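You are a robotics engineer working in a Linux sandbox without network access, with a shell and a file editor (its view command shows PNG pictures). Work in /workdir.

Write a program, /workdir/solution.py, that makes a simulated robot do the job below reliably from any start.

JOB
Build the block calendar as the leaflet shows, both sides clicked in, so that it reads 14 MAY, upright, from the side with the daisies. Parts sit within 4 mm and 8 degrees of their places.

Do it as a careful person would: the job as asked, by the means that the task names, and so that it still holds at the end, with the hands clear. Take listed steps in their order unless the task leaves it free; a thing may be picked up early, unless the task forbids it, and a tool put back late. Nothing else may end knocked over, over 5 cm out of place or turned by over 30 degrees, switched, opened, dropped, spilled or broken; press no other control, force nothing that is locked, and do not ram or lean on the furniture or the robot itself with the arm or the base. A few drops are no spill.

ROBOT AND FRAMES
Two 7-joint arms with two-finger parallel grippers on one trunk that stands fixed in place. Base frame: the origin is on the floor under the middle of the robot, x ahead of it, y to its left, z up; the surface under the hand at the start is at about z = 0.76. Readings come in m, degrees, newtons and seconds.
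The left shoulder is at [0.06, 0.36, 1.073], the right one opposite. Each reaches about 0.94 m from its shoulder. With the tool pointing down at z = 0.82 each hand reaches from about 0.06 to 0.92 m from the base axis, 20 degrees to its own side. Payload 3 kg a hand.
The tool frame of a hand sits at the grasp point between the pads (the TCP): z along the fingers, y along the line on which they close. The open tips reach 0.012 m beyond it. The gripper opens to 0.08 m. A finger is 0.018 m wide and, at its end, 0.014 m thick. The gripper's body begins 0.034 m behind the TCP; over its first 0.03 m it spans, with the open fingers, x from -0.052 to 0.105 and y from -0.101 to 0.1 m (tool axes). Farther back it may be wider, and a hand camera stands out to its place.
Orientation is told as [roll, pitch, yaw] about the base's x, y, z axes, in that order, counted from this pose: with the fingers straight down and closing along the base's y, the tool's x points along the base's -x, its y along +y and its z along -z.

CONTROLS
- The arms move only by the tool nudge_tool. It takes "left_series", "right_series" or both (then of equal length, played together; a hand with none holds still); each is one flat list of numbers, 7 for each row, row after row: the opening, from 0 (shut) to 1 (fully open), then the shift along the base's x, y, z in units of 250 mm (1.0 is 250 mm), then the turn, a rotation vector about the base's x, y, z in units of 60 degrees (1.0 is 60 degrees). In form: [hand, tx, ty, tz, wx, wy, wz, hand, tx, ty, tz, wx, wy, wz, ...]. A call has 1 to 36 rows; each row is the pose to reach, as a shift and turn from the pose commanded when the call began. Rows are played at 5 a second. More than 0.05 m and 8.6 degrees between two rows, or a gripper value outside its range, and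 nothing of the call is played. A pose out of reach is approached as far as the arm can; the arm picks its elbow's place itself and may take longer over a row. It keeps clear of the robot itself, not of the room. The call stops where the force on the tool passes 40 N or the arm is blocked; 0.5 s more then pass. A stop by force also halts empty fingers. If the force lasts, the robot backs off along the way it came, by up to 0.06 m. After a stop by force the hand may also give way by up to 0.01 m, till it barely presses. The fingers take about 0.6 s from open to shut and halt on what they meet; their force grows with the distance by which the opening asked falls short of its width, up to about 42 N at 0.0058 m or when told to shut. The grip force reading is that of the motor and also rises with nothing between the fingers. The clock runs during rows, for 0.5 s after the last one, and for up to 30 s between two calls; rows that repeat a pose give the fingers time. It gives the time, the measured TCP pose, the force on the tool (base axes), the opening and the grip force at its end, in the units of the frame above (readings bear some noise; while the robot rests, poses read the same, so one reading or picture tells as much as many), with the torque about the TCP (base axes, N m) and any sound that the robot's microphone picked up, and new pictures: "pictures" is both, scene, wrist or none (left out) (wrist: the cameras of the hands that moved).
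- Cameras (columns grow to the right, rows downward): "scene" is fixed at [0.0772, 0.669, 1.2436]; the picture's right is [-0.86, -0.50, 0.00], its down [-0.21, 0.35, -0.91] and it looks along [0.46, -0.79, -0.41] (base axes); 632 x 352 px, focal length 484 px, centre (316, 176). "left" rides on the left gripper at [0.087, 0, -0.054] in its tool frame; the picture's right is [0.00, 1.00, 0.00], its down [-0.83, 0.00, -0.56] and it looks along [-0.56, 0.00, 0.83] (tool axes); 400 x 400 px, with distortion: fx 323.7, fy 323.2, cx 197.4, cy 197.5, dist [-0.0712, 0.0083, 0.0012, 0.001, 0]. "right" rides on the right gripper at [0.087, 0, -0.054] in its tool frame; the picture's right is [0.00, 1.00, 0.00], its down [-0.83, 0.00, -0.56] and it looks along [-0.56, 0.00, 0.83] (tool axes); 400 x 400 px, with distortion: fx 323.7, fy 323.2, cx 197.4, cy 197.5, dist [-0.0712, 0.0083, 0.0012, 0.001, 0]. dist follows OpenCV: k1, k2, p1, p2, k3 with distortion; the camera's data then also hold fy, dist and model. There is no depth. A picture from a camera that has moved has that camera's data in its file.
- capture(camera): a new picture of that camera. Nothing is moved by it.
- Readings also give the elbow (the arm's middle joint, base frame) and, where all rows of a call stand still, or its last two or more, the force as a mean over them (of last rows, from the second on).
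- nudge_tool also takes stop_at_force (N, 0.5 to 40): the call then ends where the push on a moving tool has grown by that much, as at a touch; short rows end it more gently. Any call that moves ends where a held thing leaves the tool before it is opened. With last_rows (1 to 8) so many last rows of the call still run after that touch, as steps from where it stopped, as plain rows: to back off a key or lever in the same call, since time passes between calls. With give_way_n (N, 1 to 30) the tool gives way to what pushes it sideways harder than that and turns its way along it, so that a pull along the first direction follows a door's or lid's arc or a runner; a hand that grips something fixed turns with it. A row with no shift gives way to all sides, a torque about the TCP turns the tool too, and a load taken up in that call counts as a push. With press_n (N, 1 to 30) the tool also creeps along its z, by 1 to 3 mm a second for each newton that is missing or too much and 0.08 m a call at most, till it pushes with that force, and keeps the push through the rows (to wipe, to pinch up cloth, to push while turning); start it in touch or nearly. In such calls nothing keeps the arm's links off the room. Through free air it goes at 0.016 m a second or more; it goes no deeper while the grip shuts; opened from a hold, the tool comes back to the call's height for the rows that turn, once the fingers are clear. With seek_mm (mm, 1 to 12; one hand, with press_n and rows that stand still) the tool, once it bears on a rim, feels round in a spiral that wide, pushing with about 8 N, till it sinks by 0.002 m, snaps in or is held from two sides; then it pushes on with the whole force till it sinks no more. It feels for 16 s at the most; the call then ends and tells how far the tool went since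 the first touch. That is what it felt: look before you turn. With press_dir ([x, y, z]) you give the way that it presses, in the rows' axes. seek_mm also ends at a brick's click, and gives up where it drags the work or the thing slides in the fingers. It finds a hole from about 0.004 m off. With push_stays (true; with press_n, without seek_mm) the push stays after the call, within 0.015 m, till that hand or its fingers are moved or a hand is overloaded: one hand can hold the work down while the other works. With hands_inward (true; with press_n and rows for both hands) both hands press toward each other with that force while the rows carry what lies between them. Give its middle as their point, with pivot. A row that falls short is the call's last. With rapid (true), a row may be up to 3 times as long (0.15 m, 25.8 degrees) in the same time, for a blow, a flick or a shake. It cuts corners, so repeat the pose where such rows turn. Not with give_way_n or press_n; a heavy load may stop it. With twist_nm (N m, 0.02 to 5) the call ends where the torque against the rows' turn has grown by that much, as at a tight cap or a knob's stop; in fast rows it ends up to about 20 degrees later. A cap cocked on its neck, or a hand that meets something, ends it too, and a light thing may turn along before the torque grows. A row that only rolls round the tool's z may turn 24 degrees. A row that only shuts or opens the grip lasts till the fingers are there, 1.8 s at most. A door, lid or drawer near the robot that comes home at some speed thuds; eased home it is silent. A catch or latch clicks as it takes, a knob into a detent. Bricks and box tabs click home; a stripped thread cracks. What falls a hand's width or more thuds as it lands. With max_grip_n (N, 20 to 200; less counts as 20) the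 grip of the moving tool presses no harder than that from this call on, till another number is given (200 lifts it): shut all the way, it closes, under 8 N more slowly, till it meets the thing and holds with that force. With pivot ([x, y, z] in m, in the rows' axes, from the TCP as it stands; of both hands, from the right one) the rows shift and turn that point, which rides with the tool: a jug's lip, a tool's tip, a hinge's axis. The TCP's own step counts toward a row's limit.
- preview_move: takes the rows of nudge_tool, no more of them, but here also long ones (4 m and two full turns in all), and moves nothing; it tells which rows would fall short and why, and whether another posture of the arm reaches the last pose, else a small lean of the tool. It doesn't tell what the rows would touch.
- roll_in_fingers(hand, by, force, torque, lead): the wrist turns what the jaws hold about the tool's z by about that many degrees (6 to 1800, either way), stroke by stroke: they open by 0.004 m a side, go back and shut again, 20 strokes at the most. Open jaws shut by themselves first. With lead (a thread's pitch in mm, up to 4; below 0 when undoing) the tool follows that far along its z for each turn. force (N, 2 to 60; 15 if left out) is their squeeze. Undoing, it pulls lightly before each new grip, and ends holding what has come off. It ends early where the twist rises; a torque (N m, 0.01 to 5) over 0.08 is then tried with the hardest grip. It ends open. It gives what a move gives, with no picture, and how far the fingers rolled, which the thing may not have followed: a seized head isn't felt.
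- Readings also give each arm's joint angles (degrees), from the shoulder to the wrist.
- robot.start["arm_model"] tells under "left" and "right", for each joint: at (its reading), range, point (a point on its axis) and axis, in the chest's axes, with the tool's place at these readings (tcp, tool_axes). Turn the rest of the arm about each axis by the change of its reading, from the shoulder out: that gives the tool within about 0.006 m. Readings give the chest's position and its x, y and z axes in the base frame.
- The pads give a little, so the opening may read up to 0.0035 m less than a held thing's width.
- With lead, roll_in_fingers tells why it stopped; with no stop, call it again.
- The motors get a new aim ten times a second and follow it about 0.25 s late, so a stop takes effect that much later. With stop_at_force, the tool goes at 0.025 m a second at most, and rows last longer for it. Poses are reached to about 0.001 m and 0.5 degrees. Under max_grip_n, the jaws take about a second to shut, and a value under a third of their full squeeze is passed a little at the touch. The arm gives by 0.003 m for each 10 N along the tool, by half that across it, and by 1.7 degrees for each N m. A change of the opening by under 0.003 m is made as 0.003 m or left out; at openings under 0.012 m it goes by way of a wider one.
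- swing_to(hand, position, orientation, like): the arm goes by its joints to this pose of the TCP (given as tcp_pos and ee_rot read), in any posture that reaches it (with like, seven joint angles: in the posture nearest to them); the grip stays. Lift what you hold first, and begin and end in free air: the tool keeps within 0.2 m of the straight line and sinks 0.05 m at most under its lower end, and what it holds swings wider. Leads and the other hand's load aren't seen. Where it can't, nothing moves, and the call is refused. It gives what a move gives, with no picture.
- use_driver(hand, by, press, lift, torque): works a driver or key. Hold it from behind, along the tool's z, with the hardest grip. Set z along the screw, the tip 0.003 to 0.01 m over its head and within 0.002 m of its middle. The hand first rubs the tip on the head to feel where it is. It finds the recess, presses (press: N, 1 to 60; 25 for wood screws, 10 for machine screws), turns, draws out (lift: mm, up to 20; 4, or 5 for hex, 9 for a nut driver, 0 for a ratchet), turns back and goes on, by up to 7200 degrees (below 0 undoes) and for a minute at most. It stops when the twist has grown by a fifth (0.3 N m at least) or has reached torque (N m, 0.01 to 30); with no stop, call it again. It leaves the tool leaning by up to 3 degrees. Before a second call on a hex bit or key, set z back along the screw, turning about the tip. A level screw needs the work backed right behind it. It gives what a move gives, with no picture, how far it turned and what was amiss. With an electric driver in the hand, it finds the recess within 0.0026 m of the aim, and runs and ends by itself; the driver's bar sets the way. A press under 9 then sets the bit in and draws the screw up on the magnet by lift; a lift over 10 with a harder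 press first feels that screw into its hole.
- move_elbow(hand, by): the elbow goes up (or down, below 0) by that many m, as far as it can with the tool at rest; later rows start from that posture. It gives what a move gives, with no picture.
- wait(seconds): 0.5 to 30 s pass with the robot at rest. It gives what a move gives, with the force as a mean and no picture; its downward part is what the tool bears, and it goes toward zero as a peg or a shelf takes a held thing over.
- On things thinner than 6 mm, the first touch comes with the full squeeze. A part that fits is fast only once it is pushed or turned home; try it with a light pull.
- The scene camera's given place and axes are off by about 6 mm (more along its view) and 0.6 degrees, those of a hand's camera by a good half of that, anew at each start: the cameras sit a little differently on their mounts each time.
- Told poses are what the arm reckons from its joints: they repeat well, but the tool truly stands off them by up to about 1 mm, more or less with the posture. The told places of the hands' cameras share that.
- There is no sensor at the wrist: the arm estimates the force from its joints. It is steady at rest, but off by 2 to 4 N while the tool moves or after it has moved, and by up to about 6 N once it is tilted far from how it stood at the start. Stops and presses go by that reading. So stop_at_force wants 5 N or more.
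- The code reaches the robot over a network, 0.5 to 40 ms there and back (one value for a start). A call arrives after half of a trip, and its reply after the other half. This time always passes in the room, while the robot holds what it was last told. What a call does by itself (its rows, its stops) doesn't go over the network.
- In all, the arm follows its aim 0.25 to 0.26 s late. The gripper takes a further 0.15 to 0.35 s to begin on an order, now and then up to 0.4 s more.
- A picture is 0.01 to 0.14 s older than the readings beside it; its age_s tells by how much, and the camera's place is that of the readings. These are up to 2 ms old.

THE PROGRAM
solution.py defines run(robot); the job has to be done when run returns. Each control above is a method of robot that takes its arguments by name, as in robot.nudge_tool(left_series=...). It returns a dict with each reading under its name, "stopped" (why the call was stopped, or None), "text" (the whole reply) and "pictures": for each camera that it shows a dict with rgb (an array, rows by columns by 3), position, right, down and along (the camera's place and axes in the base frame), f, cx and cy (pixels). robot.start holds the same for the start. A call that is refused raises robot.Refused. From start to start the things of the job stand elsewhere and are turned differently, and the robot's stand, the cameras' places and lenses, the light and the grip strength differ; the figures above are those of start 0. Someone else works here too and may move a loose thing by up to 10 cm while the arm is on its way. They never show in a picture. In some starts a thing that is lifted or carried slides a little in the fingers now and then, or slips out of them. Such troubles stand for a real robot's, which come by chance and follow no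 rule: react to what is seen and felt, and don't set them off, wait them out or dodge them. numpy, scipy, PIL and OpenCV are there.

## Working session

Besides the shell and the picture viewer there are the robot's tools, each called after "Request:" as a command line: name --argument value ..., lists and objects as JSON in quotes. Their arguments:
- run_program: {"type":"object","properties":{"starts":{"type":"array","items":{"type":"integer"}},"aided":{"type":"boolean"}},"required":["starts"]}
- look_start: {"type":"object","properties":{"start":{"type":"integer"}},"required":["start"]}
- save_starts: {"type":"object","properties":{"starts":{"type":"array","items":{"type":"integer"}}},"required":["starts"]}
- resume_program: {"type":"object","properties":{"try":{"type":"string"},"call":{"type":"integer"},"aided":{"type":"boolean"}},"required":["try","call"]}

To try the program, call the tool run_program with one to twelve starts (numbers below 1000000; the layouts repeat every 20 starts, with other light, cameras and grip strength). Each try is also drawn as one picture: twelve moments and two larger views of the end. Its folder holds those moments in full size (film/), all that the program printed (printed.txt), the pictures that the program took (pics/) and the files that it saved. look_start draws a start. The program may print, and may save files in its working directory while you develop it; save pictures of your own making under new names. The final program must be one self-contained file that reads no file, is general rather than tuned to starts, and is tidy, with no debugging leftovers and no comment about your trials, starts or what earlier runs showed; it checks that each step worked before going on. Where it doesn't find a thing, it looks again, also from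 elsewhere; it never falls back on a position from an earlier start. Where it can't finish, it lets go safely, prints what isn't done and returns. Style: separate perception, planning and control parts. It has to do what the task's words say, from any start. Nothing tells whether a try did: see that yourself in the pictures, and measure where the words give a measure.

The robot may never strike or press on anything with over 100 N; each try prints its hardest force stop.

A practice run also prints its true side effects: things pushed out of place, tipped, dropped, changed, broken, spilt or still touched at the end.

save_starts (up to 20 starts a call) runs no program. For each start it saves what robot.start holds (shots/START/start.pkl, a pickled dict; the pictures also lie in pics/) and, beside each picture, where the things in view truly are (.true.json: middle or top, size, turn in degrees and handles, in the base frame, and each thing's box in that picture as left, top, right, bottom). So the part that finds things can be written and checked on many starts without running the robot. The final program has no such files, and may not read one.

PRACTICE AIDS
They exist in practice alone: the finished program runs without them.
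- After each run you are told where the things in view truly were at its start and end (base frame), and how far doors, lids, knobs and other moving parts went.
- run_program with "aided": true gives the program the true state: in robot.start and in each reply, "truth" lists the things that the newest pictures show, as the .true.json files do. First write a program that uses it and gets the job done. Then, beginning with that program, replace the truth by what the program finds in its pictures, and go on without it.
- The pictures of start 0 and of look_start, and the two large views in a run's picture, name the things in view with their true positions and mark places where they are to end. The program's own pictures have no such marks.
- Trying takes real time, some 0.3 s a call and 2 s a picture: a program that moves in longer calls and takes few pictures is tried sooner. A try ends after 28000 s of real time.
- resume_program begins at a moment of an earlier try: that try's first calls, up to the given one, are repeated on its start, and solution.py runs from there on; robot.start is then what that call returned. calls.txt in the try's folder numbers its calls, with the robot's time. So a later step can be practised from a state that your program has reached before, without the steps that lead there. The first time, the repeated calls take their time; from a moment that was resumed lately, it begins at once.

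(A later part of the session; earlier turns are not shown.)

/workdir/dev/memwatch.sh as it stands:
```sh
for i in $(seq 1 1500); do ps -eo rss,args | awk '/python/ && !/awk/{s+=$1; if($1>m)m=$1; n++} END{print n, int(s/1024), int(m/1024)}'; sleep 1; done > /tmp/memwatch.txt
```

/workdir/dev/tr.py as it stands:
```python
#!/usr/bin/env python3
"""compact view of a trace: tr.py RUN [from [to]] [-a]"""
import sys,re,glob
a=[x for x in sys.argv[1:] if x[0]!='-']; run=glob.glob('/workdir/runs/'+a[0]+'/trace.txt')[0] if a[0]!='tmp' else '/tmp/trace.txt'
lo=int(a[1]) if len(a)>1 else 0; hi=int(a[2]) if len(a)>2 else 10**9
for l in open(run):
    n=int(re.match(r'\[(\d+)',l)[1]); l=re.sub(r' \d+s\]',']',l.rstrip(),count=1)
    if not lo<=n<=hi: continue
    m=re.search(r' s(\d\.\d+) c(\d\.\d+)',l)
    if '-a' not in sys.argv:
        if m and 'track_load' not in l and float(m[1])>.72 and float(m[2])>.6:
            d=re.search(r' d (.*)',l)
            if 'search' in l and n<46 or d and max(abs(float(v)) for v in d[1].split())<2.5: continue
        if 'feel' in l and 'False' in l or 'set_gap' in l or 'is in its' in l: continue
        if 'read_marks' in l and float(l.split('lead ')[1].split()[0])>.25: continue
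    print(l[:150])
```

Request:
run_program --starts '[52,45,46,47,49,51,54,55,56,57,59,72]' --aided true

```text
start 52: the program ran to its end; ended at 319 s after 140 calls; force stops 0; side effects: none; picture: runs/039_start52/film.png
truly, at the start (base frame, m): green month bar middle [0.795, -0.183, 0.766], turned -88.0 degrees; orange month bar middle [0.56, 0.129, 0.772], turned 113.0 degrees; yellow month bar middle [0.668, -0.03, 0.772], turned -42.0 degrees; pink date cube middle [0.608, 0.367, 0.785], turned -92.0 degrees; blue date cube middle [0.703, 0.205, 0.785], turned -111.0 degrees; calendar roof middle [0.579, -0.19, 0.771], turned 98.0 degrees; calendar side middle [0.715, 0.333, 0.809], turned -90.0 degrees; calendar side middle [0.715, 0.287, 0.809], turned -90.0 degrees; box lid middle [0.87, -0.26, 0.857], turned -90.0 degrees; teal work board middle [0.645, 0.11, 0.77], turned -90.0 degrees; calendar plinth middle [0.677, 0.11, 0.78], turned -90.0 degrees; gift box middle [0.87, -0.26, 0.808], turned -90.0 degrees
truly, at the end (base frame, m): green month bar middle [0.798, -0.219, 0.766], turned -100.0 degrees; orange month bar middle [0.56, 0.129, 0.772], turned 113.0 degrees; yellow month bar middle [0.668, -0.03, 0.772], turned -42.0 degrees; pink date cube middle [0.608, 0.367, 0.785], turned -92.0 degrees; blue date cube middle [0.647, 0.249, 0.785], turned -111.0 degrees; calendar roof middle [0.579, -0.19, 0.771], turned 98.0 degrees; calendar side middle [0.686, 0.153, 0.811], turned -90.0 degrees; calendar side middle [0.686, 0.068, 0.811], turned -90.0 degrees
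truly, parts that move: lemon print bag clip lever turns from 0 (shut) to 20 (open) degrees: -0 at the start, -0 to -0 on the way, -0 at the end; top right drawer cabinet drawer slides from 0 (shut) to 315 (open) mm: 0 at the start, 0 to 0 on the way, 0 at the end; embosser lever turns from -22 (shut) to 2 (open) degrees: -22 at the start, -22 to -22 on the way, -22 at the end; second right drawer cabinet drawer slides from 0 (shut) to 315 (open) mm: 0 at the start, 0 to 0 on the way, 0 at the end; biscuit clip lever turns from 0 (shut) to 16 (open) degrees: -0 at the start, -0 to -0 on the way, -0 at the end
[139] Not finished, as there is no way to move the green bar. Not in place: green bar, orange bar, yellow bar, pink cube, blue cube, roof.

start 45: the program ran to its end; ended at 571 s after 292 calls; force stops 0; side effects: none; picture: runs/039_start45/film.png
truly, at the start (base frame, m): green month bar middle [0.683, -0.141, 0.772], turned 38.0 degrees; orange month bar middle [0.615, -0.052, 0.772], turned -32.0 degrees; yellow month bar middle [0.695, -0.055, 0.772], turned 60.0 degrees; pink date cube middle [0.647, 0.417, 0.785], turned -12.0 degrees; blue date cube middle [0.659, 0.284, 0.785], turned -15.0 degrees; calendar roof middle [0.59, 0.075, 0.771], turned -88.0 degrees; calendar side middle [0.765, 0.333, 0.809], turned -90.0 degrees; calendar side middle [0.765, 0.287, 0.809], turned -90.0 degrees; teal work board middle [0.695, 0.11, 0.77], turned -90.0 degrees; calendar plinth middle [0.727, 0.11, 0.78], turned -90.0 degrees; box lid middle [0.92, -0.26, 0.857], turned -90.0 degrees; gift box middle [0.92, -0.26, 0.808], turned -90.0 degrees
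truly, at the end (base frame, m): yellow month bar middle [0.725, 0.114, 0.788], turned -90.0 degrees; pink date cube middle [0.736, 0.133, 0.813], turned -90.0 degrees; blue date cube middle [0.736, 0.095, 0.813], turned -90.0 degrees; calendar roof middle [0.737, 0.114, 0.842], turned -90.0 degrees; calendar side middle [0.737, 0.156, 0.811], turned -90.0 degrees; calendar side middle [0.737, 0.071, 0.811], turned -90.0 degrees
truly, parts that move: lemon print bag clip lever turns from 0 (shut) to 20 (open) degrees: -0 at the start, -0 to -0 on the way, -0 at the end; top right drawer cabinet drawer slides from 0 (shut) to 315 (open) mm: 0 at the start, 0 to 0 on the way, 0 at the end; biscuit clip lever turns from 0 (shut) to 16 (open) degrees: -0 at the start, -0 to -0 on the way, -0 at the end; second right drawer cabinet drawer slides from 0 (shut) to 315 (open) mm: 0 at the start, 0 to 0 on the way, 0 at the end; crystal pen top turns from 0 (shut) to 180 (open) degrees: -0 at the start, -0 to -0 on the way, -0 at the end; third right drawer cabinet drawer slides from 0 (shut) to 315 (open) mm: 0 at the start, 0 to 0 on the way, 0 at the end
[291] The calendar is built and reads 14 MAY.

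start 46: the program ran to its end; ended at 531 s after 271 calls; force stops 0; side effects: none; picture: runs/039_start46/film.png
truly, at the start (base frame, m): green month bar middle [0.546, -0.272, 0.772], turned 71.0 degrees; orange month bar middle [0.616, -0.282, 0.772], turned -40.0 degrees; yellow month bar middle [0.62, -0.18, 0.772], turned -40.0 degrees; pink date cube middle [0.48, -0.217, 0.785], turned 91.0 degrees; blue date cube middle [0.481, 0.231, 0.785], turned 0.0 degrees; calendar roof middle [0.519, -0.006, 0.771], turned -114.0 degrees; calendar side middle [0.665, 0.183, 0.809], turned -90.0 degrees; calendar side middle [0.665, 0.137, 0.809], turned -90.0 degrees; teal work board middle [0.595, -0.04, 0.77], turned -90.0 degrees; calendar plinth middle [0.627, -0.04, 0.78], turned -90.0 degrees; box lid middle [0.82, -0.41, 0.857], turned -90.0 degrees; calendar leaflet middle [0.826, -0.041, 0.893], turned -90.0 degrees
truly, at the end (base frame, m): green month bar middle [0.646, -0.049, 0.788], turned 92.0 degrees; orange month bar middle [0.634, -0.049, 0.788], turned -88.0 degrees; yellow month bar middle [0.62, -0.05, 0.788], turned -88.0 degrees; pink date cube middle [0.631, -0.029, 0.813], turned -88.0 degrees; blue date cube middle [0.632, -0.068, 0.813], turned -88.0 degrees; calendar roof middle [0.633, -0.049, 0.842], turned -88.0 degrees; calendar side middle [0.632, -0.006, 0.811], turned -88.0 degrees; calendar side middle [0.634, -0.092, 0.811], turned -88.0 degrees
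truly, parts that move: lemon print bag clip lever turns from 0 (shut) to 20 (open) degrees: -0 at the start, -0 to -0 on the way, -0 at the end; label maker power key slides from 0 (shut) to 2 (open) mm: -0 at the start, -0 to -0 on the way, -0 at the end; label maker print key slides from 0 (shut) to 2 (open) mm: -0 at the start, -0 to -0 on the way, -0 at the end; label maker space key slides from 0 (shut) to 2 (open) mm: -0 at the start, -0 to -0 on the way, -0 at the end; top right drawer cabinet drawer slides from 0 (shut) to 315 (open) mm: 0 at the start, 0 to 0 on the way, 0 at the end; label maker delete key slides from 0 (shut) to 2 (open) mm: -0 at the start, -0 to -0 on the way, -0 at the end; grey floral bag clip lever turns from 0 (shut) to 20 (open) degrees: -0 at the start, -0 to -0 on the way, -0 at the end; biscuit clip lever turns from 0 (shut) to 16 (open) degrees: -0 at the start, -0 to -0 on the way, -0 at the end
[270] The calendar is built and reads 14 MAY.

start 47: the program ran to its end; ended at 548 s after 270 calls; force stops 0; side effects: none; picture: runs/039_start47/film.png
truly, at the start (base frame, m): green month bar middle [0.634, 0.042, 0.772], turned -47.0 degrees; orange month bar middle [0.766, -0.2, 0.772], turned -177.0 degrees; yellow month bar middle [0.661, -0.303, 0.772], turned 75.0 degrees; pink date cube middle [0.637, 0.12, 0.785], turned 136.0 degrees; blue date cube middle [0.681, 0.243, 0.785], turned -177.0 degrees; calendar roof middle [0.641, -0.18, 0.771], turned 59.0 degrees; calendar side middle [0.765, 0.183, 0.809], turned -90.0 degrees; calendar side middle [0.765, 0.137, 0.809], turned -90.0 degrees; teal work board middle [0.695, -0.04, 0.77], turned -90.0 degrees; calendar plinth middle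 [0.727, -0.04, 0.78], turned -90.0 degrees; long marker cap middle [0.921, 0.282, 0.775], turned 83.0 degrees; lemon print bag clip lever middle [0.927, 0.382, 0.781], turned to -0.0 degrees (shut 0.0, open 20.0); grey floral bag clip lever middle [0.92, 0.418, 0.781], turned to -0.0 degrees (shut 0.0, open 20.0); lemon print bag clip middle [0.93, 0.383, 0.775], turned -69.0 degrees; grey floral bag clip middle [0.922, 0.42, 0.775], turned -55.0 degrees
truly, at the end (base frame, m): yellow month bar middle [0.726, -0.042, 0.788], turned -90.0 degrees; pink date cube middle [0.737, -0.023, 0.813], turned -90.0 degrees; blue date cube middle [0.739, -0.062, 0.813], turned -90.0 degrees; calendar roof middle [0.737, -0.043, 0.842], turned 90.0 degrees; calendar side middle [0.738, 0.0, 0.811], turned -90.0 degrees; calendar side middle [0.738, -0.085, 0.811], turned -90.0 degrees
truly, parts that move: lemon print bag clip lever turns from 0 (shut) to 20 (open) degrees: -0 at the start, -0 to -0 on the way, -0 at the end; grey floral bag clip lever turns from 0 (shut) to 20 (open) degrees: -0 at the start, -0 to -0 on the way, -0 at the end; top right drawer cabinet drawer slides from 0 (shut) to 315 (open) mm: 0 at the start, 0 to 0 on the way, 0 at the end; second right drawer cabinet drawer slides from 0 (shut) to 315 (open) mm: 0 at the start, 0 to 0 on the way, 0 at the end; third right drawer cabinet drawer slides from 0 (shut) to 315 (open) mm: 0 at the start, 0 to 0 on the way, 0 at the end; biscuit clip lever turns from 0 (shut) to 16 (open) degrees: -0 at the start, -0 to -0 on the way, -0 at the end
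[269] The calendar is built and reads 14 MAY.

start 49: the program ran to its end; ended at 589 s after 288 calls; force stops 0; side effects: none; picture: runs/039_start49/film.png
truly, at the start (base frame, m): green month bar middle [0.702, -0.273, 0.772], turned -150.0 degrees; orange month bar middle [0.744, -0.129, 0.772], turned 80.0 degrees; yellow month bar middle [0.613, -0.211, 0.772], turned -72.0 degrees; pink date cube middle [0.589, -0.098, 0.785], turned -3.0 degrees; blue date cube middle [0.7, 0.259, 0.785], turned 96.0 degrees; calendar roof middle [0.674, -0.174, 0.771], turned 89.0 degrees; calendar side middle [0.715, 0.183, 0.809], turned -90.0 degrees; calendar side middle [0.715, 0.137, 0.809], turned -90.0 degrees; calendar plinth middle [0.677, -0.04, 0.78], turned -90.0 degrees; teal work board middle [0.645, -0.04, 0.77], turned -90.0 degrees; box lid middle [0.87, -0.41, 0.857], turned -90.0 degrees; gift box middle [0.87, -0.41, 0.808], turned -90.0 degrees
truly, at the end (base frame, m): green month bar middle [0.701, -0.047, 0.788], turned -89.0 degrees; orange month bar middle [0.688, -0.046, 0.788], turned 91.0 degrees; yellow month bar middle [0.676, -0.047, 0.788], turned -89.0 degrees; pink date cube middle [0.689, -0.028, 0.813], turned -89.0 degrees; blue date cube middle [0.687, -0.066, 0.813], turned -90.0 degrees; calendar roof middle [0.688, -0.047, 0.842], turned 91.0 degrees; calendar side middle [0.687, -0.004, 0.811], turned -89.0 degrees; calendar side middle [0.689, -0.09, 0.811], turned -89.0 degrees
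truly, parts that move: lemon print bag clip lever turns from 0 (shut) to 20 (open) degrees: -0 at the start, -0 to -0 on the way, -0 at the end; top right drawer cabinet drawer slides from 0 (shut) to 315 (open) mm: 0 at the start, 0 to 0 on the way, 0 at the end; grey floral bag clip lever turns from 0 (shut) to 20 (open) degrees: -0 at the start, -0 to -0 on the way, -0 at the end; embosser lever turns from -22 (shut) to 2 (open) degrees: -22 at the start, -22 to -22 on the way, -22 at the end; second right drawer cabinet drawer slides from 0 (shut) to 315 (open) mm: 0 at the start, 0 to 0 on the way, 0 at the end
[287] The calendar is built and reads 14 MAY.

start 51: the program ran to its end; ended at 557 s after 276 calls; force stops 0; side effects: none; picture: runs/039_start51/film.png
truly, at the start (base frame, m): green month bar middle [0.489, -0.289, 0.772], turned 38.0 degrees; orange month bar middle [0.595, -0.246, 0.772], turned -105.0 degrees; yellow month bar middle [0.555, -0.178, 0.772], turned -168.0 degrees; pink date cube middle [0.544, 0.237, 0.785], turned 60.0 degrees; blue date cube middle [0.466, 0.07, 0.785], turned 126.0 degrees; calendar roof middle [0.47, -0.09, 0.771], turned -90.0 degrees; calendar side middle [0.615, 0.183, 0.809], turned -90.0 degrees; calendar side middle [0.615, 0.137, 0.809], turned -90.0 degrees; long marker cap middle [0.771, 0.282, 0.775], turned 83.0 degrees; calendar plinth middle [0.577, -0.04, 0.78], turned -90.0 degrees; teal work board middle [0.545, -0.04, 0.77], turned -90.0 degrees; calendar leaflet middle [0.776, -0.041, 0.893], turned -90.0 degrees; lilac crystal pen middle [0.805, 0.298, 0.774], turned 85.0 degrees; white pencil middle [0.825, 0.287, 0.774], turned 83.0 degrees; black twin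 marker middle [0.836, 0.274, 0.775], turned 83.0 degrees; lemon print bag clip lever middle [0.778, 0.382, 0.781], turned to -0.0 degrees (shut 0.0, open 20.0)
truly, at the end (base frame, m): yellow month bar middle [0.574, -0.038, 0.788], turned -90.0 degrees; pink date cube middle [0.584, -0.018, 0.813], turned -90.0 degrees; blue date cube middle [0.587, -0.056, 0.813], turned -90.0 degrees; calendar roof middle [0.587, -0.037, 0.842], turned -90.0 degrees; calendar side middle [0.586, 0.005, 0.811], turned -90.0 degrees; calendar side middle [0.586, -0.081, 0.811], turned -90.0 degrees; box lid middle [0.77, -0.41, 0.857], turned -90.0 degrees; floral pocket mirror middle [0.741, 0.505, 0.765], turned -130.0 degrees; gift box middle [0.77, -0.41, 0.808], turned -90.0 degrees
truly, parts that move: lemon print bag clip lever turns from 0 (shut) to 20 (open) degrees: -0 at the start, -0 to -0 on the way, -0 at the end; top right drawer cabinet drawer slides from 0 (shut) to 315 (open) mm: 0 at the start, 0 to 0 on the way, 0 at the end; second right drawer cabinet drawer slides from 0 (shut) to 315 (open) mm: 0 at the start, 0 to 0 on the way, 0 at the end; embosser lever turns from -22 (shut) to 2 (open) degrees: -22 at the start, -22 to -22 on the way, -22 at the end; biscuit clip lever turns from 0 (shut) to 16 (open) degrees: -0 at the start, -0 to -0 on the way, -0 at the end; third right drawer cabinet drawer slides from 0 (shut) to 315 (open) mm: 0 at the start, 0 to 0 on the way, 0 at the end
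[275] The calendar is built and reads 14 MAY.

start 54: the program ran to its end; ended at 525 s after 256 calls; force stops 0; side effects: none; picture: runs/039_start54/film.png
truly, at the start (base frame, m): green month bar middle [0.615, -0.264, 0.772], turned 175.0 degrees; orange month bar middle [0.608, -0.145, 0.772], turned 32.0 degrees; yellow month bar middle [0.505, -0.277, 0.772], turned -140.0 degrees; pink date cube middle [0.461, 0.279, 0.785], turned 161.0 degrees; blue date cube middle [0.582, 0.12, 0.785], turned 81.0 degrees; calendar roof middle [0.478, -0.079, 0.771], turned 68.0 degrees; calendar side middle [0.615, 0.233, 0.809], turned -90.0 degrees; calendar side middle [0.615, 0.187, 0.809], turned -90.0 degrees; calendar plinth middle [0.577, 0.01, 0.78], turned -90.0 degrees; teal work board middle [0.545, 0.01, 0.77], turned -90.0 degrees; calendar leaflet middle [0.776, 0.009, 0.893], turned -90.0 degrees; box lid middle [0.77, -0.36, 0.857], turned -90.0 degrees; gift box middle [0.77, -0.36, 0.808], turned -90.0 degrees; lilac crystal pen middle [0.805, 0.348, 0.774], turned 85.0 degrees; white pencil middle [0.825, 0.337, 0.774], turned 83.0 degrees; black twin marker middle [0.836, 0.324, 0.775], turned 83.0 degrees
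truly, at the end (base frame, m): yellow month bar middle [0.573, 0.005, 0.788], turned -90.0 degrees; pink date cube middle [0.585, 0.024, 0.813], turned -91.0 degrees; blue date cube middle [0.586, -0.015, 0.813], turned -91.0 degrees; calendar roof middle [0.585, 0.005, 0.842], turned 89.0 degrees; calendar side middle [0.585, 0.047, 0.811], turned -90.0 degrees; calendar side middle [0.585, -0.038, 0.811], turned -90.0 degrees; box lid middle [0.77, -0.36, 0.857], turned -90.0 degrees
truly, parts that move: lemon print bag clip lever turns from 0 (shut) to 20 (open) degrees: -0 at the start, -0 to -0 on the way, -0 at the end; label maker print key slides from 0 (shut) to 2 (open) mm: -0 at the start, -0 to -0 on the way, -0 at the end; top right drawer cabinet drawer slides from 0 (shut) to 315 (open) mm: 0 at the start, 0 to 0 on the way, 0 at the end; grey floral bag clip lever turns from 0 (shut) to 20 (open) degrees: -0 at the start, -0 to -0 on the way, -0 at the end; embosser lever turns from -22 (shut) to 2 (open) degrees: -22 at the start, -22 to -22 on the way, -22 at the end; second right drawer cabinet drawer slides from 0 (shut) to 315 (open) mm: 0 at the start, 0 to 0 on the way, 0 at the end
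[255] The calendar is built and reads 14 MAY.

start 55: the program ran to its end; ended at 607 s after 316 calls; force stops 7, the hardest at 44 N; side effects: cal side1 is still touched; cal roof is still touched; picture: runs/039_start55/film.png
truly, at the start (base frame, m): green month bar middle [0.533, -0.161, 0.772], turned 61.0 degrees; orange month bar middle [0.545, -0.03, 0.772], turned 18.0 degrees; yellow month bar middle [0.418, 0.025, 0.772], turned -93.0 degrees; pink date cube middle [0.562, 0.266, 0.785], turned 90.0 degrees; blue date cube middle [0.475, 0.252, 0.785], turned 122.0 degrees; calendar roof middle [0.47, 0.06, 0.771], turned -90.0 degrees; calendar side middle [0.615, 0.333, 0.809], turned -90.0 degrees; calendar side middle [0.615, 0.287, 0.809], turned -90.0 degrees; calendar plinth middle [0.577, 0.11, 0.78], turned -90.0 degrees; teal work board middle [0.545, 0.11, 0.77], turned -90.0 degrees; lemon print bag clip lever middle [0.777, 0.532, 0.781], turned to -0.0 degrees (shut 0.0, open 20.0); lemon print bag clip middle [0.78, 0.533, 0.775], turned -69.0 degrees; lilac crystal pen middle [0.805, 0.448, 0.774], turned 85.0 degrees; grey floral bag clip lever middle [0.77, 0.568, 0.781], turned to -0.0 degrees (shut 0.0, open 20.0); white pencil middle [0.825, 0.437, 0.774], turned 83.0 degrees
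truly, at the end (base frame, m): yellow month bar middle [0.584, 0.103, 0.788], turned -83.0 degrees; pink date cube middle [0.595, 0.124, 0.813], turned -83.0 degrees; blue date cube middle [0.599, 0.086, 0.813], turned -83.0 degrees; calendar roof middle [0.607, 0.038, 0.845], turned -121.0 degrees; calendar side middle [0.601, 0.062, 0.811], turned -83.0 degrees; calendar plinth middle [0.588, 0.104, 0.78], turned -83.0 degrees; teal work board middle [0.545, 0.11, 0.77], turned -90.0 degrees; box lid middle [0.77, -0.26, 0.857], turned -90.0 degrees; top right drawer cabinet drawer middle [0.588, -0.1, 0.537], slid to 0.0 (shut 0.0, open 0.315); gift box middle [0.77, -0.26, 0.808], turned -90.0 degrees; second right drawer cabinet drawer middle [0.588, -0.1, 0.441], slid to 0.0 (shut 0.0, open 0.315); card embosser middle [0.97, -0.16, 0.783], turned -90.0 degrees
truly, parts that move: lemon print bag clip lever turns from 0 (shut) to 20 (open) degrees: -0 at the start, -0 to -0 on the way, -0 at the end; grey floral bag clip lever turns from 0 (shut) to 20 (open) degrees: -0 at the start, -0 to -0 on the way, -0 at the end; label maker power key slides from 0 (shut) to 2 (open) mm: -0 at the start, -0 to -0 on the way, -0 at the end; top right drawer cabinet drawer slides from 0 (shut) to 315 (open) mm: 0 at the start, 0 to 0 on the way, 0 at the end; label maker print key slides from 0 (shut) to 2 (open) mm: -0 at the start, -0 to -0 on the way, -0 at the end; label maker space key slides from 0 (shut) to 2 (open) mm: -0 at the start, -0 to -0 on the way, -0 at the end; label maker delete key slides from 0 (shut) to 2 (open) mm: -0 at the start, -0 to -0 on the way, -0 at the end; biscuit clip lever turns from 0 (shut) to 16 (open) degrees: -0 at the start, -0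 to -0 on the way, -0 at the end
[313] Not finished, as the left hand didn't get where it was going. Not in place: roof.
[314] Clearing the hands again: the left hand didn't get where it was going.
[315] Clearing the hands again: the left hand didn't get where it was going.
[316] Clearing the hands again: the left hand didn't get where it was going.

start 56: the program ran to its end; ended at 509 s after 256 calls; force stops 0; side effects: none; picture: runs/039_start56/film.png
truly, at the start (base frame, m): green month bar middle [0.447, -0.179, 0.772], turned -81.0 degrees; orange month bar middle [0.512, 0.017, 0.772], turned 100.0 degrees; yellow month bar middle [0.579, -0.195, 0.772], turned 135.0 degrees; pink date cube middle [0.557, 0.392, 0.785], turned -43.0 degrees; blue date cube middle [0.585, -0.01, 0.785], turned 130.0 degrees; calendar roof middle [0.47, 0.134, 0.771], turned -127.0 degrees; calendar side middle [0.615, 0.333, 0.809], turned -90.0 degrees; calendar side middle [0.615, 0.287, 0.809], turned -90.0 degrees; calendar leaflet middle [0.776, 0.109, 0.893], turned -90.0 degrees; calendar plinth middle [0.577, 0.11, 0.78], turned -90.0 degrees; teal work board middle [0.545, 0.11, 0.77], turned -90.0 degrees; box lid middle [0.77, -0.26, 0.857], turned -90.0 degrees; gift box middle [0.77, -0.26, 0.808], turned -90.0 degrees; long marker cap middle [0.771, 0.432, 0.775], turned 83.0 degrees; white pencil middle [0.825, 0.437, 0.774], turned 83.0 degrees; lilac crystal pen middle [0.805, 0.448, 0.774], turned 85.0 degrees
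truly, at the end (base frame, m): green month bar middle [0.602, 0.104, 0.788], turned -88.0 degrees; orange month bar middle [0.59, 0.103, 0.788], turned 92.0 degrees; yellow month bar middle [0.577, 0.103, 0.788], turned -88.0 degrees; pink date cube middle [0.59, 0.123, 0.813], turned -88.0 degrees; blue date cube middle [0.59, 0.084, 0.813], turned -88.0 degrees; calendar roof middle [0.589, 0.103, 0.842], turned -88.0 degrees; calendar side middle [0.588, 0.146, 0.811], turned -89.0 degrees; calendar side middle [0.59, 0.061, 0.811], turned -88.0 degrees; lemon print bag clip lever middle [0.778, 0.532, 0.781], turned to -0.0 degrees (shut 0.0, open 20.0)
truly, parts that move: lemon print bag clip lever turns from 0 (shut) to 20 (open) degrees: -0 at the start, -0 to -0 on the way, -0 at the end; biscuit clip lever turns from 0 (shut) to 16 (open) degrees: -0 at the start, -0 to -0 on the way, -0 at the end; top right drawer cabinet drawer slides from 0 (shut) to 315 (open) mm: 0 at the start, 0 to 0 on the way, 0 at the end; embosser lever turns from -22 (shut) to 2 (open) degrees: -22 at the start, -22 to -22 on the way, -22 at the end; second right drawer cabinet drawer slides from 0 (shut) to 315 (open) mm: 0 at the start, 0 to 0 on the way, 0 at the end
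[255] The calendar is built and reads 14 MAY.

start 57: the program ran to its end; ended at 668 s after 338 calls; force stops 0; side effects: none; picture: runs/039_start57/film.png
truly, at the start (base frame, m): green month bar middle [0.463, -0.151, 0.772], turned -116.0 degrees; orange month bar middle [0.614, -0.03, 0.772], turned 46.0 degrees; yellow month bar middle [0.612, -0.196, 0.772], turned -162.0 degrees; pink date cube middle [0.442, 0.254, 0.785], turned -12.0 degrees; blue date cube middle [0.462, 0.366, 0.785], turned 40.0 degrees; calendar roof middle [0.47, 0.06, 0.771], turned -90.0 degrees; calendar side middle [0.615, 0.333, 0.809], turned -90.0 degrees; calendar side middle [0.615, 0.287, 0.809], turned -90.0 degrees; calendar plinth middle [0.577, 0.11, 0.78], turned -90.0 degrees; long marker cap middle [0.771, 0.432, 0.775], turned 83.0 degrees; teal work board middle [0.545, 0.11, 0.77], turned -90.0 degrees; calendar leaflet middle [0.776, 0.109, 0.893], turned -90.0 degrees; lilac crystal pen middle [0.805, 0.448, 0.774], turned 85.0 degrees; white pencil middle [0.825, 0.437, 0.774], turned 83.0 degrees; lemon print bag clip lever middle [0.777, 0.532, 0.781], turned to -0.0 degrees (shut 0.0, open 20.0); lemon print bag clip middle [0.78, 0.533, 0.775], turned -69.0 degrees
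truly, at the end (base frame, m): orange month bar middle [0.587, 0.112, 0.788], turned 90.0 degrees; yellow month bar middle [0.574, 0.111, 0.788], turned -90.0 degrees; pink date cube middle [0.586, 0.131, 0.813], turned -90.0 degrees; blue date cube middle [0.586, 0.093, 0.813], turned -90.0 degrees; calendar roof middle [0.586, 0.112, 0.842], turned -90.0 degrees; calendar side middle [0.586, 0.154, 0.811], turned -90.0 degrees; calendar side middle [0.587, 0.069, 0.811], turned -90.0 degrees
truly, parts that move: lemon print bag clip lever turns from 0 (shut) to 20 (open) degrees: -0 at the start, -0 to -0 on the way, -0 at the end; biscuit clip lever turns from 0 (shut) to 16 (open) degrees: -0 at the start, -0 to -0 on the way, -0 at the end; top right drawer cabinet drawer slides from 0 (shut) to 315 (open) mm: 0 at the start, 0 to 0 on the way, 0 at the end; embosser lever turns from -22 (shut) to 2 (open) degrees: -22 at the start, -22 to -22 on the way, -22 at the end; second right drawer cabinet drawer slides from 0 (shut) to 315 (open) mm: 0 at the start, 0 to 0 on the way, 0 at the end
[337] The calendar is built and reads 14 MAY.

start 59: the program ran to its end; ended at 568 s after 282 calls; force stops 0; side effects: none; picture: runs/039_start59/film.png
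truly, at the start (base frame, m): green month bar middle [0.638, -0.077, 0.772], turned -113.0 degrees; orange month bar middle [0.696, -0.249, 0.772], turned -83.0 degrees; yellow month bar middle [0.568, 0.11, 0.772], turned 10.0 degrees; pink date cube middle [0.543, 0.192, 0.785], turned -83.0 degrees; blue date cube middle [0.697, 0.335, 0.785], turned -55.0 degrees; calendar roof middle [0.57, 0.01, 0.771], turned -90.0 degrees; calendar side middle [0.715, 0.283, 0.809], turned -90.0 degrees; calendar side middle [0.715, 0.237, 0.809], turned -90.0 degrees; teal work board middle [0.645, 0.06, 0.77], turned -90.0 degrees; calendar plinth middle [0.677, 0.06, 0.78], turned -90.0 degrees; calendar leaflet middle [0.876, 0.059, 0.893], turned -90.0 degrees
truly, at the end (base frame, m): yellow month bar middle [0.675, 0.064, 0.788], turned -91.0 degrees; pink date cube middle [0.689, 0.083, 0.813], turned -91.0 degrees; blue date cube middle [0.687, 0.045, 0.813], turned -91.0 degrees; calendar roof middle [0.687, 0.063, 0.842], turned -91.0 degrees; calendar side middle [0.688, 0.106, 0.811], turned -91.0 degrees; calendar side middle [0.686, 0.02, 0.811], turned -91.0 degrees
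truly, parts that move: lemon print bag clip lever turns from 0 (shut) to 20 (open) degrees: -0 at the start, -0 to -0 on the way, -0 at the end; label maker power key slides from 0 (shut) to 2 (open) mm: -0 at the start, -0 to -0 on the way, -0 at the end; top right drawer cabinet drawer slides from 0 (shut) to 315 (open) mm: 0 at the start, 0 to 0 on the way, 0 at the end; label maker print key slides from 0 (shut) to 2 (open) mm: -0 at the start, -0 to -0 on the way, -0 at the end; label maker space key slides from 0 (shut) to 2 (open) mm: -0 at the start, -0 to -0 on the way, -0 at the end; grey floral bag clip lever turns from 0 (shut) to 20 (open) degrees: -0 at the start, -0 to -0 on the way, -0 at the end; biscuit clip lever turns from 0 (shut) to 16 (open) degrees: -0 at the start, -0 to -0 on the way, -0 at the end; second right drawer cabinet drawer slides from 0 (shut) to 315 (open) mm: 0 at the start, 0 to 0 on the way, 0 at the end
[281] The calendar is built and reads 14 MAY.

start 72: the program ran to its end; ended at 639 s after 319 calls; force stops 0; side effects: none; picture: runs/039_start72/film.png
truly, at the start (base frame, m): green month bar middle [0.795, -0.183, 0.766], turned -88.0 degrees; orange month bar middle [0.56, 0.129, 0.772], turned 113.0 degrees; yellow month bar middle [0.668, -0.03, 0.772], turned -42.0 degrees; pink date cube middle [0.608, 0.367, 0.785], turned -92.0 degrees; blue date cube middle [0.703, 0.205, 0.785], turned -111.0 degrees; calendar roof middle [0.579, -0.19, 0.771], turned 98.0 degrees; calendar side middle [0.715, 0.333, 0.809], turned -90.0 degrees; calendar side middle [0.715, 0.287, 0.809], turned -90.0 degrees; box lid middle [0.87, -0.26, 0.857], turned -90.0 degrees; gift box middle [0.87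, -0.26, 0.808], turned -90.0 degrees; teal work board middle [0.645, 0.11, 0.77], turned -90.0 degrees; calendar plinth middle [0.677, 0.11, 0.78], turned -90.0 degrees; blue card offcut middle [0.91, -0.12, 0.76], turned -28.0 degrees; calendar leaflet middle [0.876, 0.109, 0.893], turned -90.0 degrees; lilac crystal pen middle [0.905, 0.448, 0.774], turned 85.0 degrees; white pencil middle [0.925, 0.437, 0.774], turned 83.0 degrees
truly, at the end (base frame, m): yellow month bar middle [0.68, 0.112, 0.788], turned -89.0 degrees; pink date cube middle [0.692, 0.132, 0.813], turned -89.0 degrees; blue date cube middle [0.693, 0.094, 0.813], turned -89.0 degrees; calendar roof middle [0.693, 0.113, 0.842], turned 91.0 degrees; calendar side middle [0.691, 0.155, 0.811], turned -89.0 degrees; calendar side middle [0.693, 0.07, 0.811], turned -89.0 degrees
truly, parts that move: embosser lever turns from -22 (shut) to 2 (open) degrees: -22 at the start, -22 to -22 on the way, -22 at the end; lemon print bag clip lever turns from 0 (shut) to 20 (open) degrees: -0 at the start, -0 to -0 on the way, -0 at the end; top right drawer cabinet drawer slides from 0 (shut) to 315 (open) mm: 0 at the start, 0 to 0 on the way, 0 at the end; label maker print key slides from 0 (shut) to 2 (open) mm: -0 at the start, -0 to -0 on the way, -0 at the end; biscuit clip lever turns from 0 (shut) to 16 (open) degrees: -0 at the start, -0 to -0 on the way, -0 at the end; rainbow pocket notebook cover turns from 0 (shut) to 175 (open) degrees: -0 at the start, -0 to -0 on the way, -0 at the end; second right drawer cabinet drawer slides from 0 (shut) to 315 (open) mm: 0 at the start, 0 to 0 on the way, 0 at the end
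[318] The calendar is built and reads 14 MAY.
```

```bash
cd /workdir; python3 dev/sum.py '039_*'; sort -k2 -n /tmp/memwatch.txt | tail -1; sort -k3 -n /tmp/memwatch.txt | tail -1; pkill -f memwatch.sh
```

```text
039_start52 140 |  yell 141.1/48 pink 251.7/-2 blue 165.6/-21 cale 326.3/8 | 106 fingers didn't close on green bar; 128 there is no way to move green bar x12; 139 Not finished, as there is no way to move green bar. Not in place: green bar, orange bar, yellow bar, pink cube, blue cube, roof; 
039_start56 256 |  yell 0.4/0 pink 1.8/0 blue 0.6/0 cale 0.3/0 | 
039_start47 270 |  yell 1.1/0 pink 1.3/0 blue 1.2/0 cale 1.0/0 | 
039_start46 271 |  yell 1.1/0 pink 1.4/0 blue 1.7/0 cale 0.3/0 | 
039_start54 256 |  yell 0.4/0 pink 0.6/-1 blue 1.3/-1 cale 0.0/-1 | 
039_start45 292 |  yell 0.4/0 pink 1.2/0 blue 1.2/0 cale 0.0/0 | 239 blue cube doesn't go down into its place; 
039_start51 276 |  yell 0.4/0 pink 2.1/0 blue 1.8/0 cale 1.4/0 | 94 green bar isn't where it was; 
039_start59 282 |  yell 1.0/0 pink 1.9/0 blue 1.7/0 cale 0.1/0 | 
039_start49 288 |  yell 0.4/0 pink 1.5/0 blue 1.5/-1 cale 0.1/0 | 
039_start55 316 |  yell 0.4/0(old) pink 0.8/0(old) blue 1.5/0(old) cale 136.9/-16(old) | 123 orange bar isn't where it was; 273 calendar isn't seen well enough x2; 303 left hand didn't get where it was going x11; 313 Not finished, as left hand didn't get where it was going. Not in place: roof; 314 Clearing hands again: left hand didn't get where it was going x3; 
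039_start72 319 |  yell 0.4/0 pink 0.8/0 blue 1.5/0 cale 1.3/0 | 262 blue cube doesn't go down into its place; 
039_start57 338 |  yell 1.1/0 pink 0.6/0 blue 0.6/0 cale 0.0/0 | 220 blue cube slip x3; 
49 2880 295
49 2836 335
```

```bash
cd /workdir; python3 dev/tr.py 039_start55 240 306 -a | cut -c1-190
```

```text
[246] track_calendar s0.87 c0.64 v1.31 n79 d -0.7 -0.7 -0.2 -0.2 -0.1 0.0
[246] track blue cube s0.74 c0.93 v1.00 n28 d -0.8 -1.2 -0.2 0.0 -0.2 -0.4
[246] search blue cube s0.73 c0.93 v1.00 n19 dbt0.00 at [0.589 0.085 0.812]
[249] track_calendar s0.88 c0.72 v1.86 n112 d -0.1 0.2 -0.1 0.1 0.0 -0.2
[249] track blue cube s0.55 c0.60 v0.45 n16 d 0.2 3.2 19.8 -0.0 0.0 -5.3
[249] search blue cube s1.00 c0.94 v0.70 n11 dbt0.01 at [0.588 0.084 0.812]
[249] track blue cube s1.00 c0.93 v0.70 n11 d 0.7 0.5 0.6 0.0 -0.2 0.0
[251] track_calendar s0.95 c0.37 v1.23 n74 d 0.0 -0.2 0.1 0.2 0.3 0.2
[251] track blue cube s0.86 c0.94 v1.00 n22 d 0.7 1.0 0.3 -0.0 0.1 0.0
[251] read_marks blue cube lead 0.43 turned 0
[251] sits blue cube True off -1.0 0.4 0.3 0.2 -0.1 -0.2
[251] >> The blue cube is in its place.
[253] track_calendar s1.00 c0.65 v0.31 n19 d 0.6 -0.5 0.3 -0.2 -0.1 0.3
[253] track roof s0.98 c0.84 v1.00 n63 d 1.3 -0.5 -0.2 -0.1 -0.2 0.0
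[253] sits roof False off 44.2 -118.9 -71.4 0.3 -0.3 -1.2
[253] TRANSFER roof left w50 [-27.   0.  10.] [0.47  0.032 0.78 ] yaw -90 tilt 8 -> [0.589 0.077 0.851] yaw -89 tilt 8 True
[255] track_calendar s1.00 c0.84 v0.37 n22 d 0.7 -0.7 0.0 -0.1 -0.2 0.0
[255] track roof s0.98 c0.86 v1.00 n76 d 0.4 0.2 0.3 0.2 0.1 -0.1
[258] feel left False z 0.7800 err -0.3 -0.0 -0.6 0.0 -0.2 -0.3 F [1.7, -0.4, 0.8]
[260] set_gap left 49.0 36N q [  2.  36.  36. 124. -46.  40. -19.]
[263] track_load roof s0.96 c0.82 v0.95 n104 d(tool) 0.6 -1.0 -0.8 -0.0 -0.2 -0.1
[265] search_calendar s0.00 c0.66 v0.00 n0 d 0.0 0.0 0.0 -0.2 -0.2 0.0
[267] track_calendar s0.76 c0.54 v0.31 n19 d 0.5 0.3 0.1 -0.0 -0.2 0.3
[267] search_calendar s0.82 c0.75 v0.16 n10 d 60.1 -66.2 0.0 -0.3 0.2 -172.6
[269] search_calendar s0.92 c0.80 v0.24 n15 d -0.4 0.7 0.0 -0.1 -0.2 -0.2
[271] search_calendar s0.86 c0.74 v0.22 n13 d -13.6 -51.1 -0.1 -0.0 -0.0 112.6
[273] search_calendar s0.92 c0.83 v0.13 n8 d -83.8 -33.7 0.0 0.0 -0.0 -14.8
[273] >> Trying again: the calendar isn't seen well enough.
[275] track_load roof s0.98 c0.64 v0.95 n104 d(tool) -0.1 0.0 0.2 0.1 -0.4 0.0
[276] feel left True z 0.7801 err 0.2 0.7 0.6 0.1 -0.1 0.0 F [1.1, 0.6, -0.2]
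[282] track roof s1.00 c0.78 v1.00 n75 d 0.7 -1.7 0.1 0.0 0.1 0.1
[282] sits roof False off -136.2 -119.4 -70.8 0.0 0.1 -22.9
[282] TRANSFER roof left w50 [ 0.  0. 10.] [ 0.485 -0.102  0.78 ] yaw -180 tilt 0 -> [0.563 0.061 0.851] yaw -157 tilt 0 True
[284] track roof s0.99 c0.63 v1.00 n72 d -0.5 0.2 -0.2 0.0 0.2 0.0
[287] feel left False z 0.7796 err -0.3 -0.6 -0.0 -0.2 -0.1 -0.1 F [1.8, 0.6, 1.0]
[289] set_gap left 49.0 37N q [  1.  57.  50. 104. -58.  49. -99.]
[292] track_load roof s0.92 c0.68 v0.90 n81 d(tool) -0.4 -0.9 -0.4 0.0 -0.1 0.2
[292] track_calendar s0.35 c0.28 v0.71 n42 d -5.6 6.7 0.0 -0.0 0.1 -2.3
[294] track_calendar s0.30 c0.24 v1.02 n61 d -1.1 -0.9 0.1 0.1 -0.1 3.0
[294] search_calendar s0.65 c0.71 v0.30 n18 d -100.8 31.9 -0.0 -0.0 0.0 -143.4
[296] track_calendar s0.07 c0.00 v1.22 n73 d -2.2 -1.8 0.1 -0.0 -0.0 -1.3
[296] search_calendar s0.83 c0.69 v0.21 n13 d -31.6 77.6 0.1 -0.0 -0.0 165.2
[298] track_calendar s0.01 c0.00 v0.97 n58 d 0.0 -0.3 0.1 -0.0 -0.0 -0.2
[298] search_calendar s0.28 c0.69 v0.32 n19 d -47.9 -285.6 -0.0 0.0 -0.0 119.5
[300] track_calendar s0.02 c0.00 v0.61 n36 d 0.2 -0.3 0.1 -0.0 -0.0 -0.1
[300] search_calendar s0.44 c0.74 v0.31 n19 d -55.4 -98.1 0.1 -0.0 -0.0 45.3
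[302] track_calendar s0.08 c0.15 v0.57 n34 d -3.8 2.2 0.1 -0.0 -0.0 -0.6
[302] search_calendar s0.19 c0.73 v0.25 n15 d -42.9 -85.9 -0.1 -0.0 0.0 97.1
[302] >> Trying again: the calendar isn't seen well enough.
[303] _call left short | -0.0 -0.9 9.6 0.3 0.5 0.5 q [-103.7, -47.2, 128.7, 105.0, 46.4, 52.2, -116.5]
[303] >> Trying again: the left hand didn't get where it was going.
[304] _call left stopped in row 4 (left hand): the force on the tool passed its limit at 43 N (the readings are from after the  | 1.4 -1.3 9.3 0.8 0.7
[304] >> Trying again: the left hand didn't get where it was going.
[305] _call left short | 1.4 -1.3 9.3 0.5 0.6 0.1 q [-103.9, -47.5, 128.7, 104.5, 46.3, 52.6, -116.7]
[305] >> Trying again: the left hand didn't get where it was going.
[306] _call left stopped in row 4 (left hand): the force on the tool passed its limit at 42 N (the readings are from after the  | 2.7 -1.3 9.5 0.4 0.3
[306] >> Trying again: the left hand didn't get where it was going.
```

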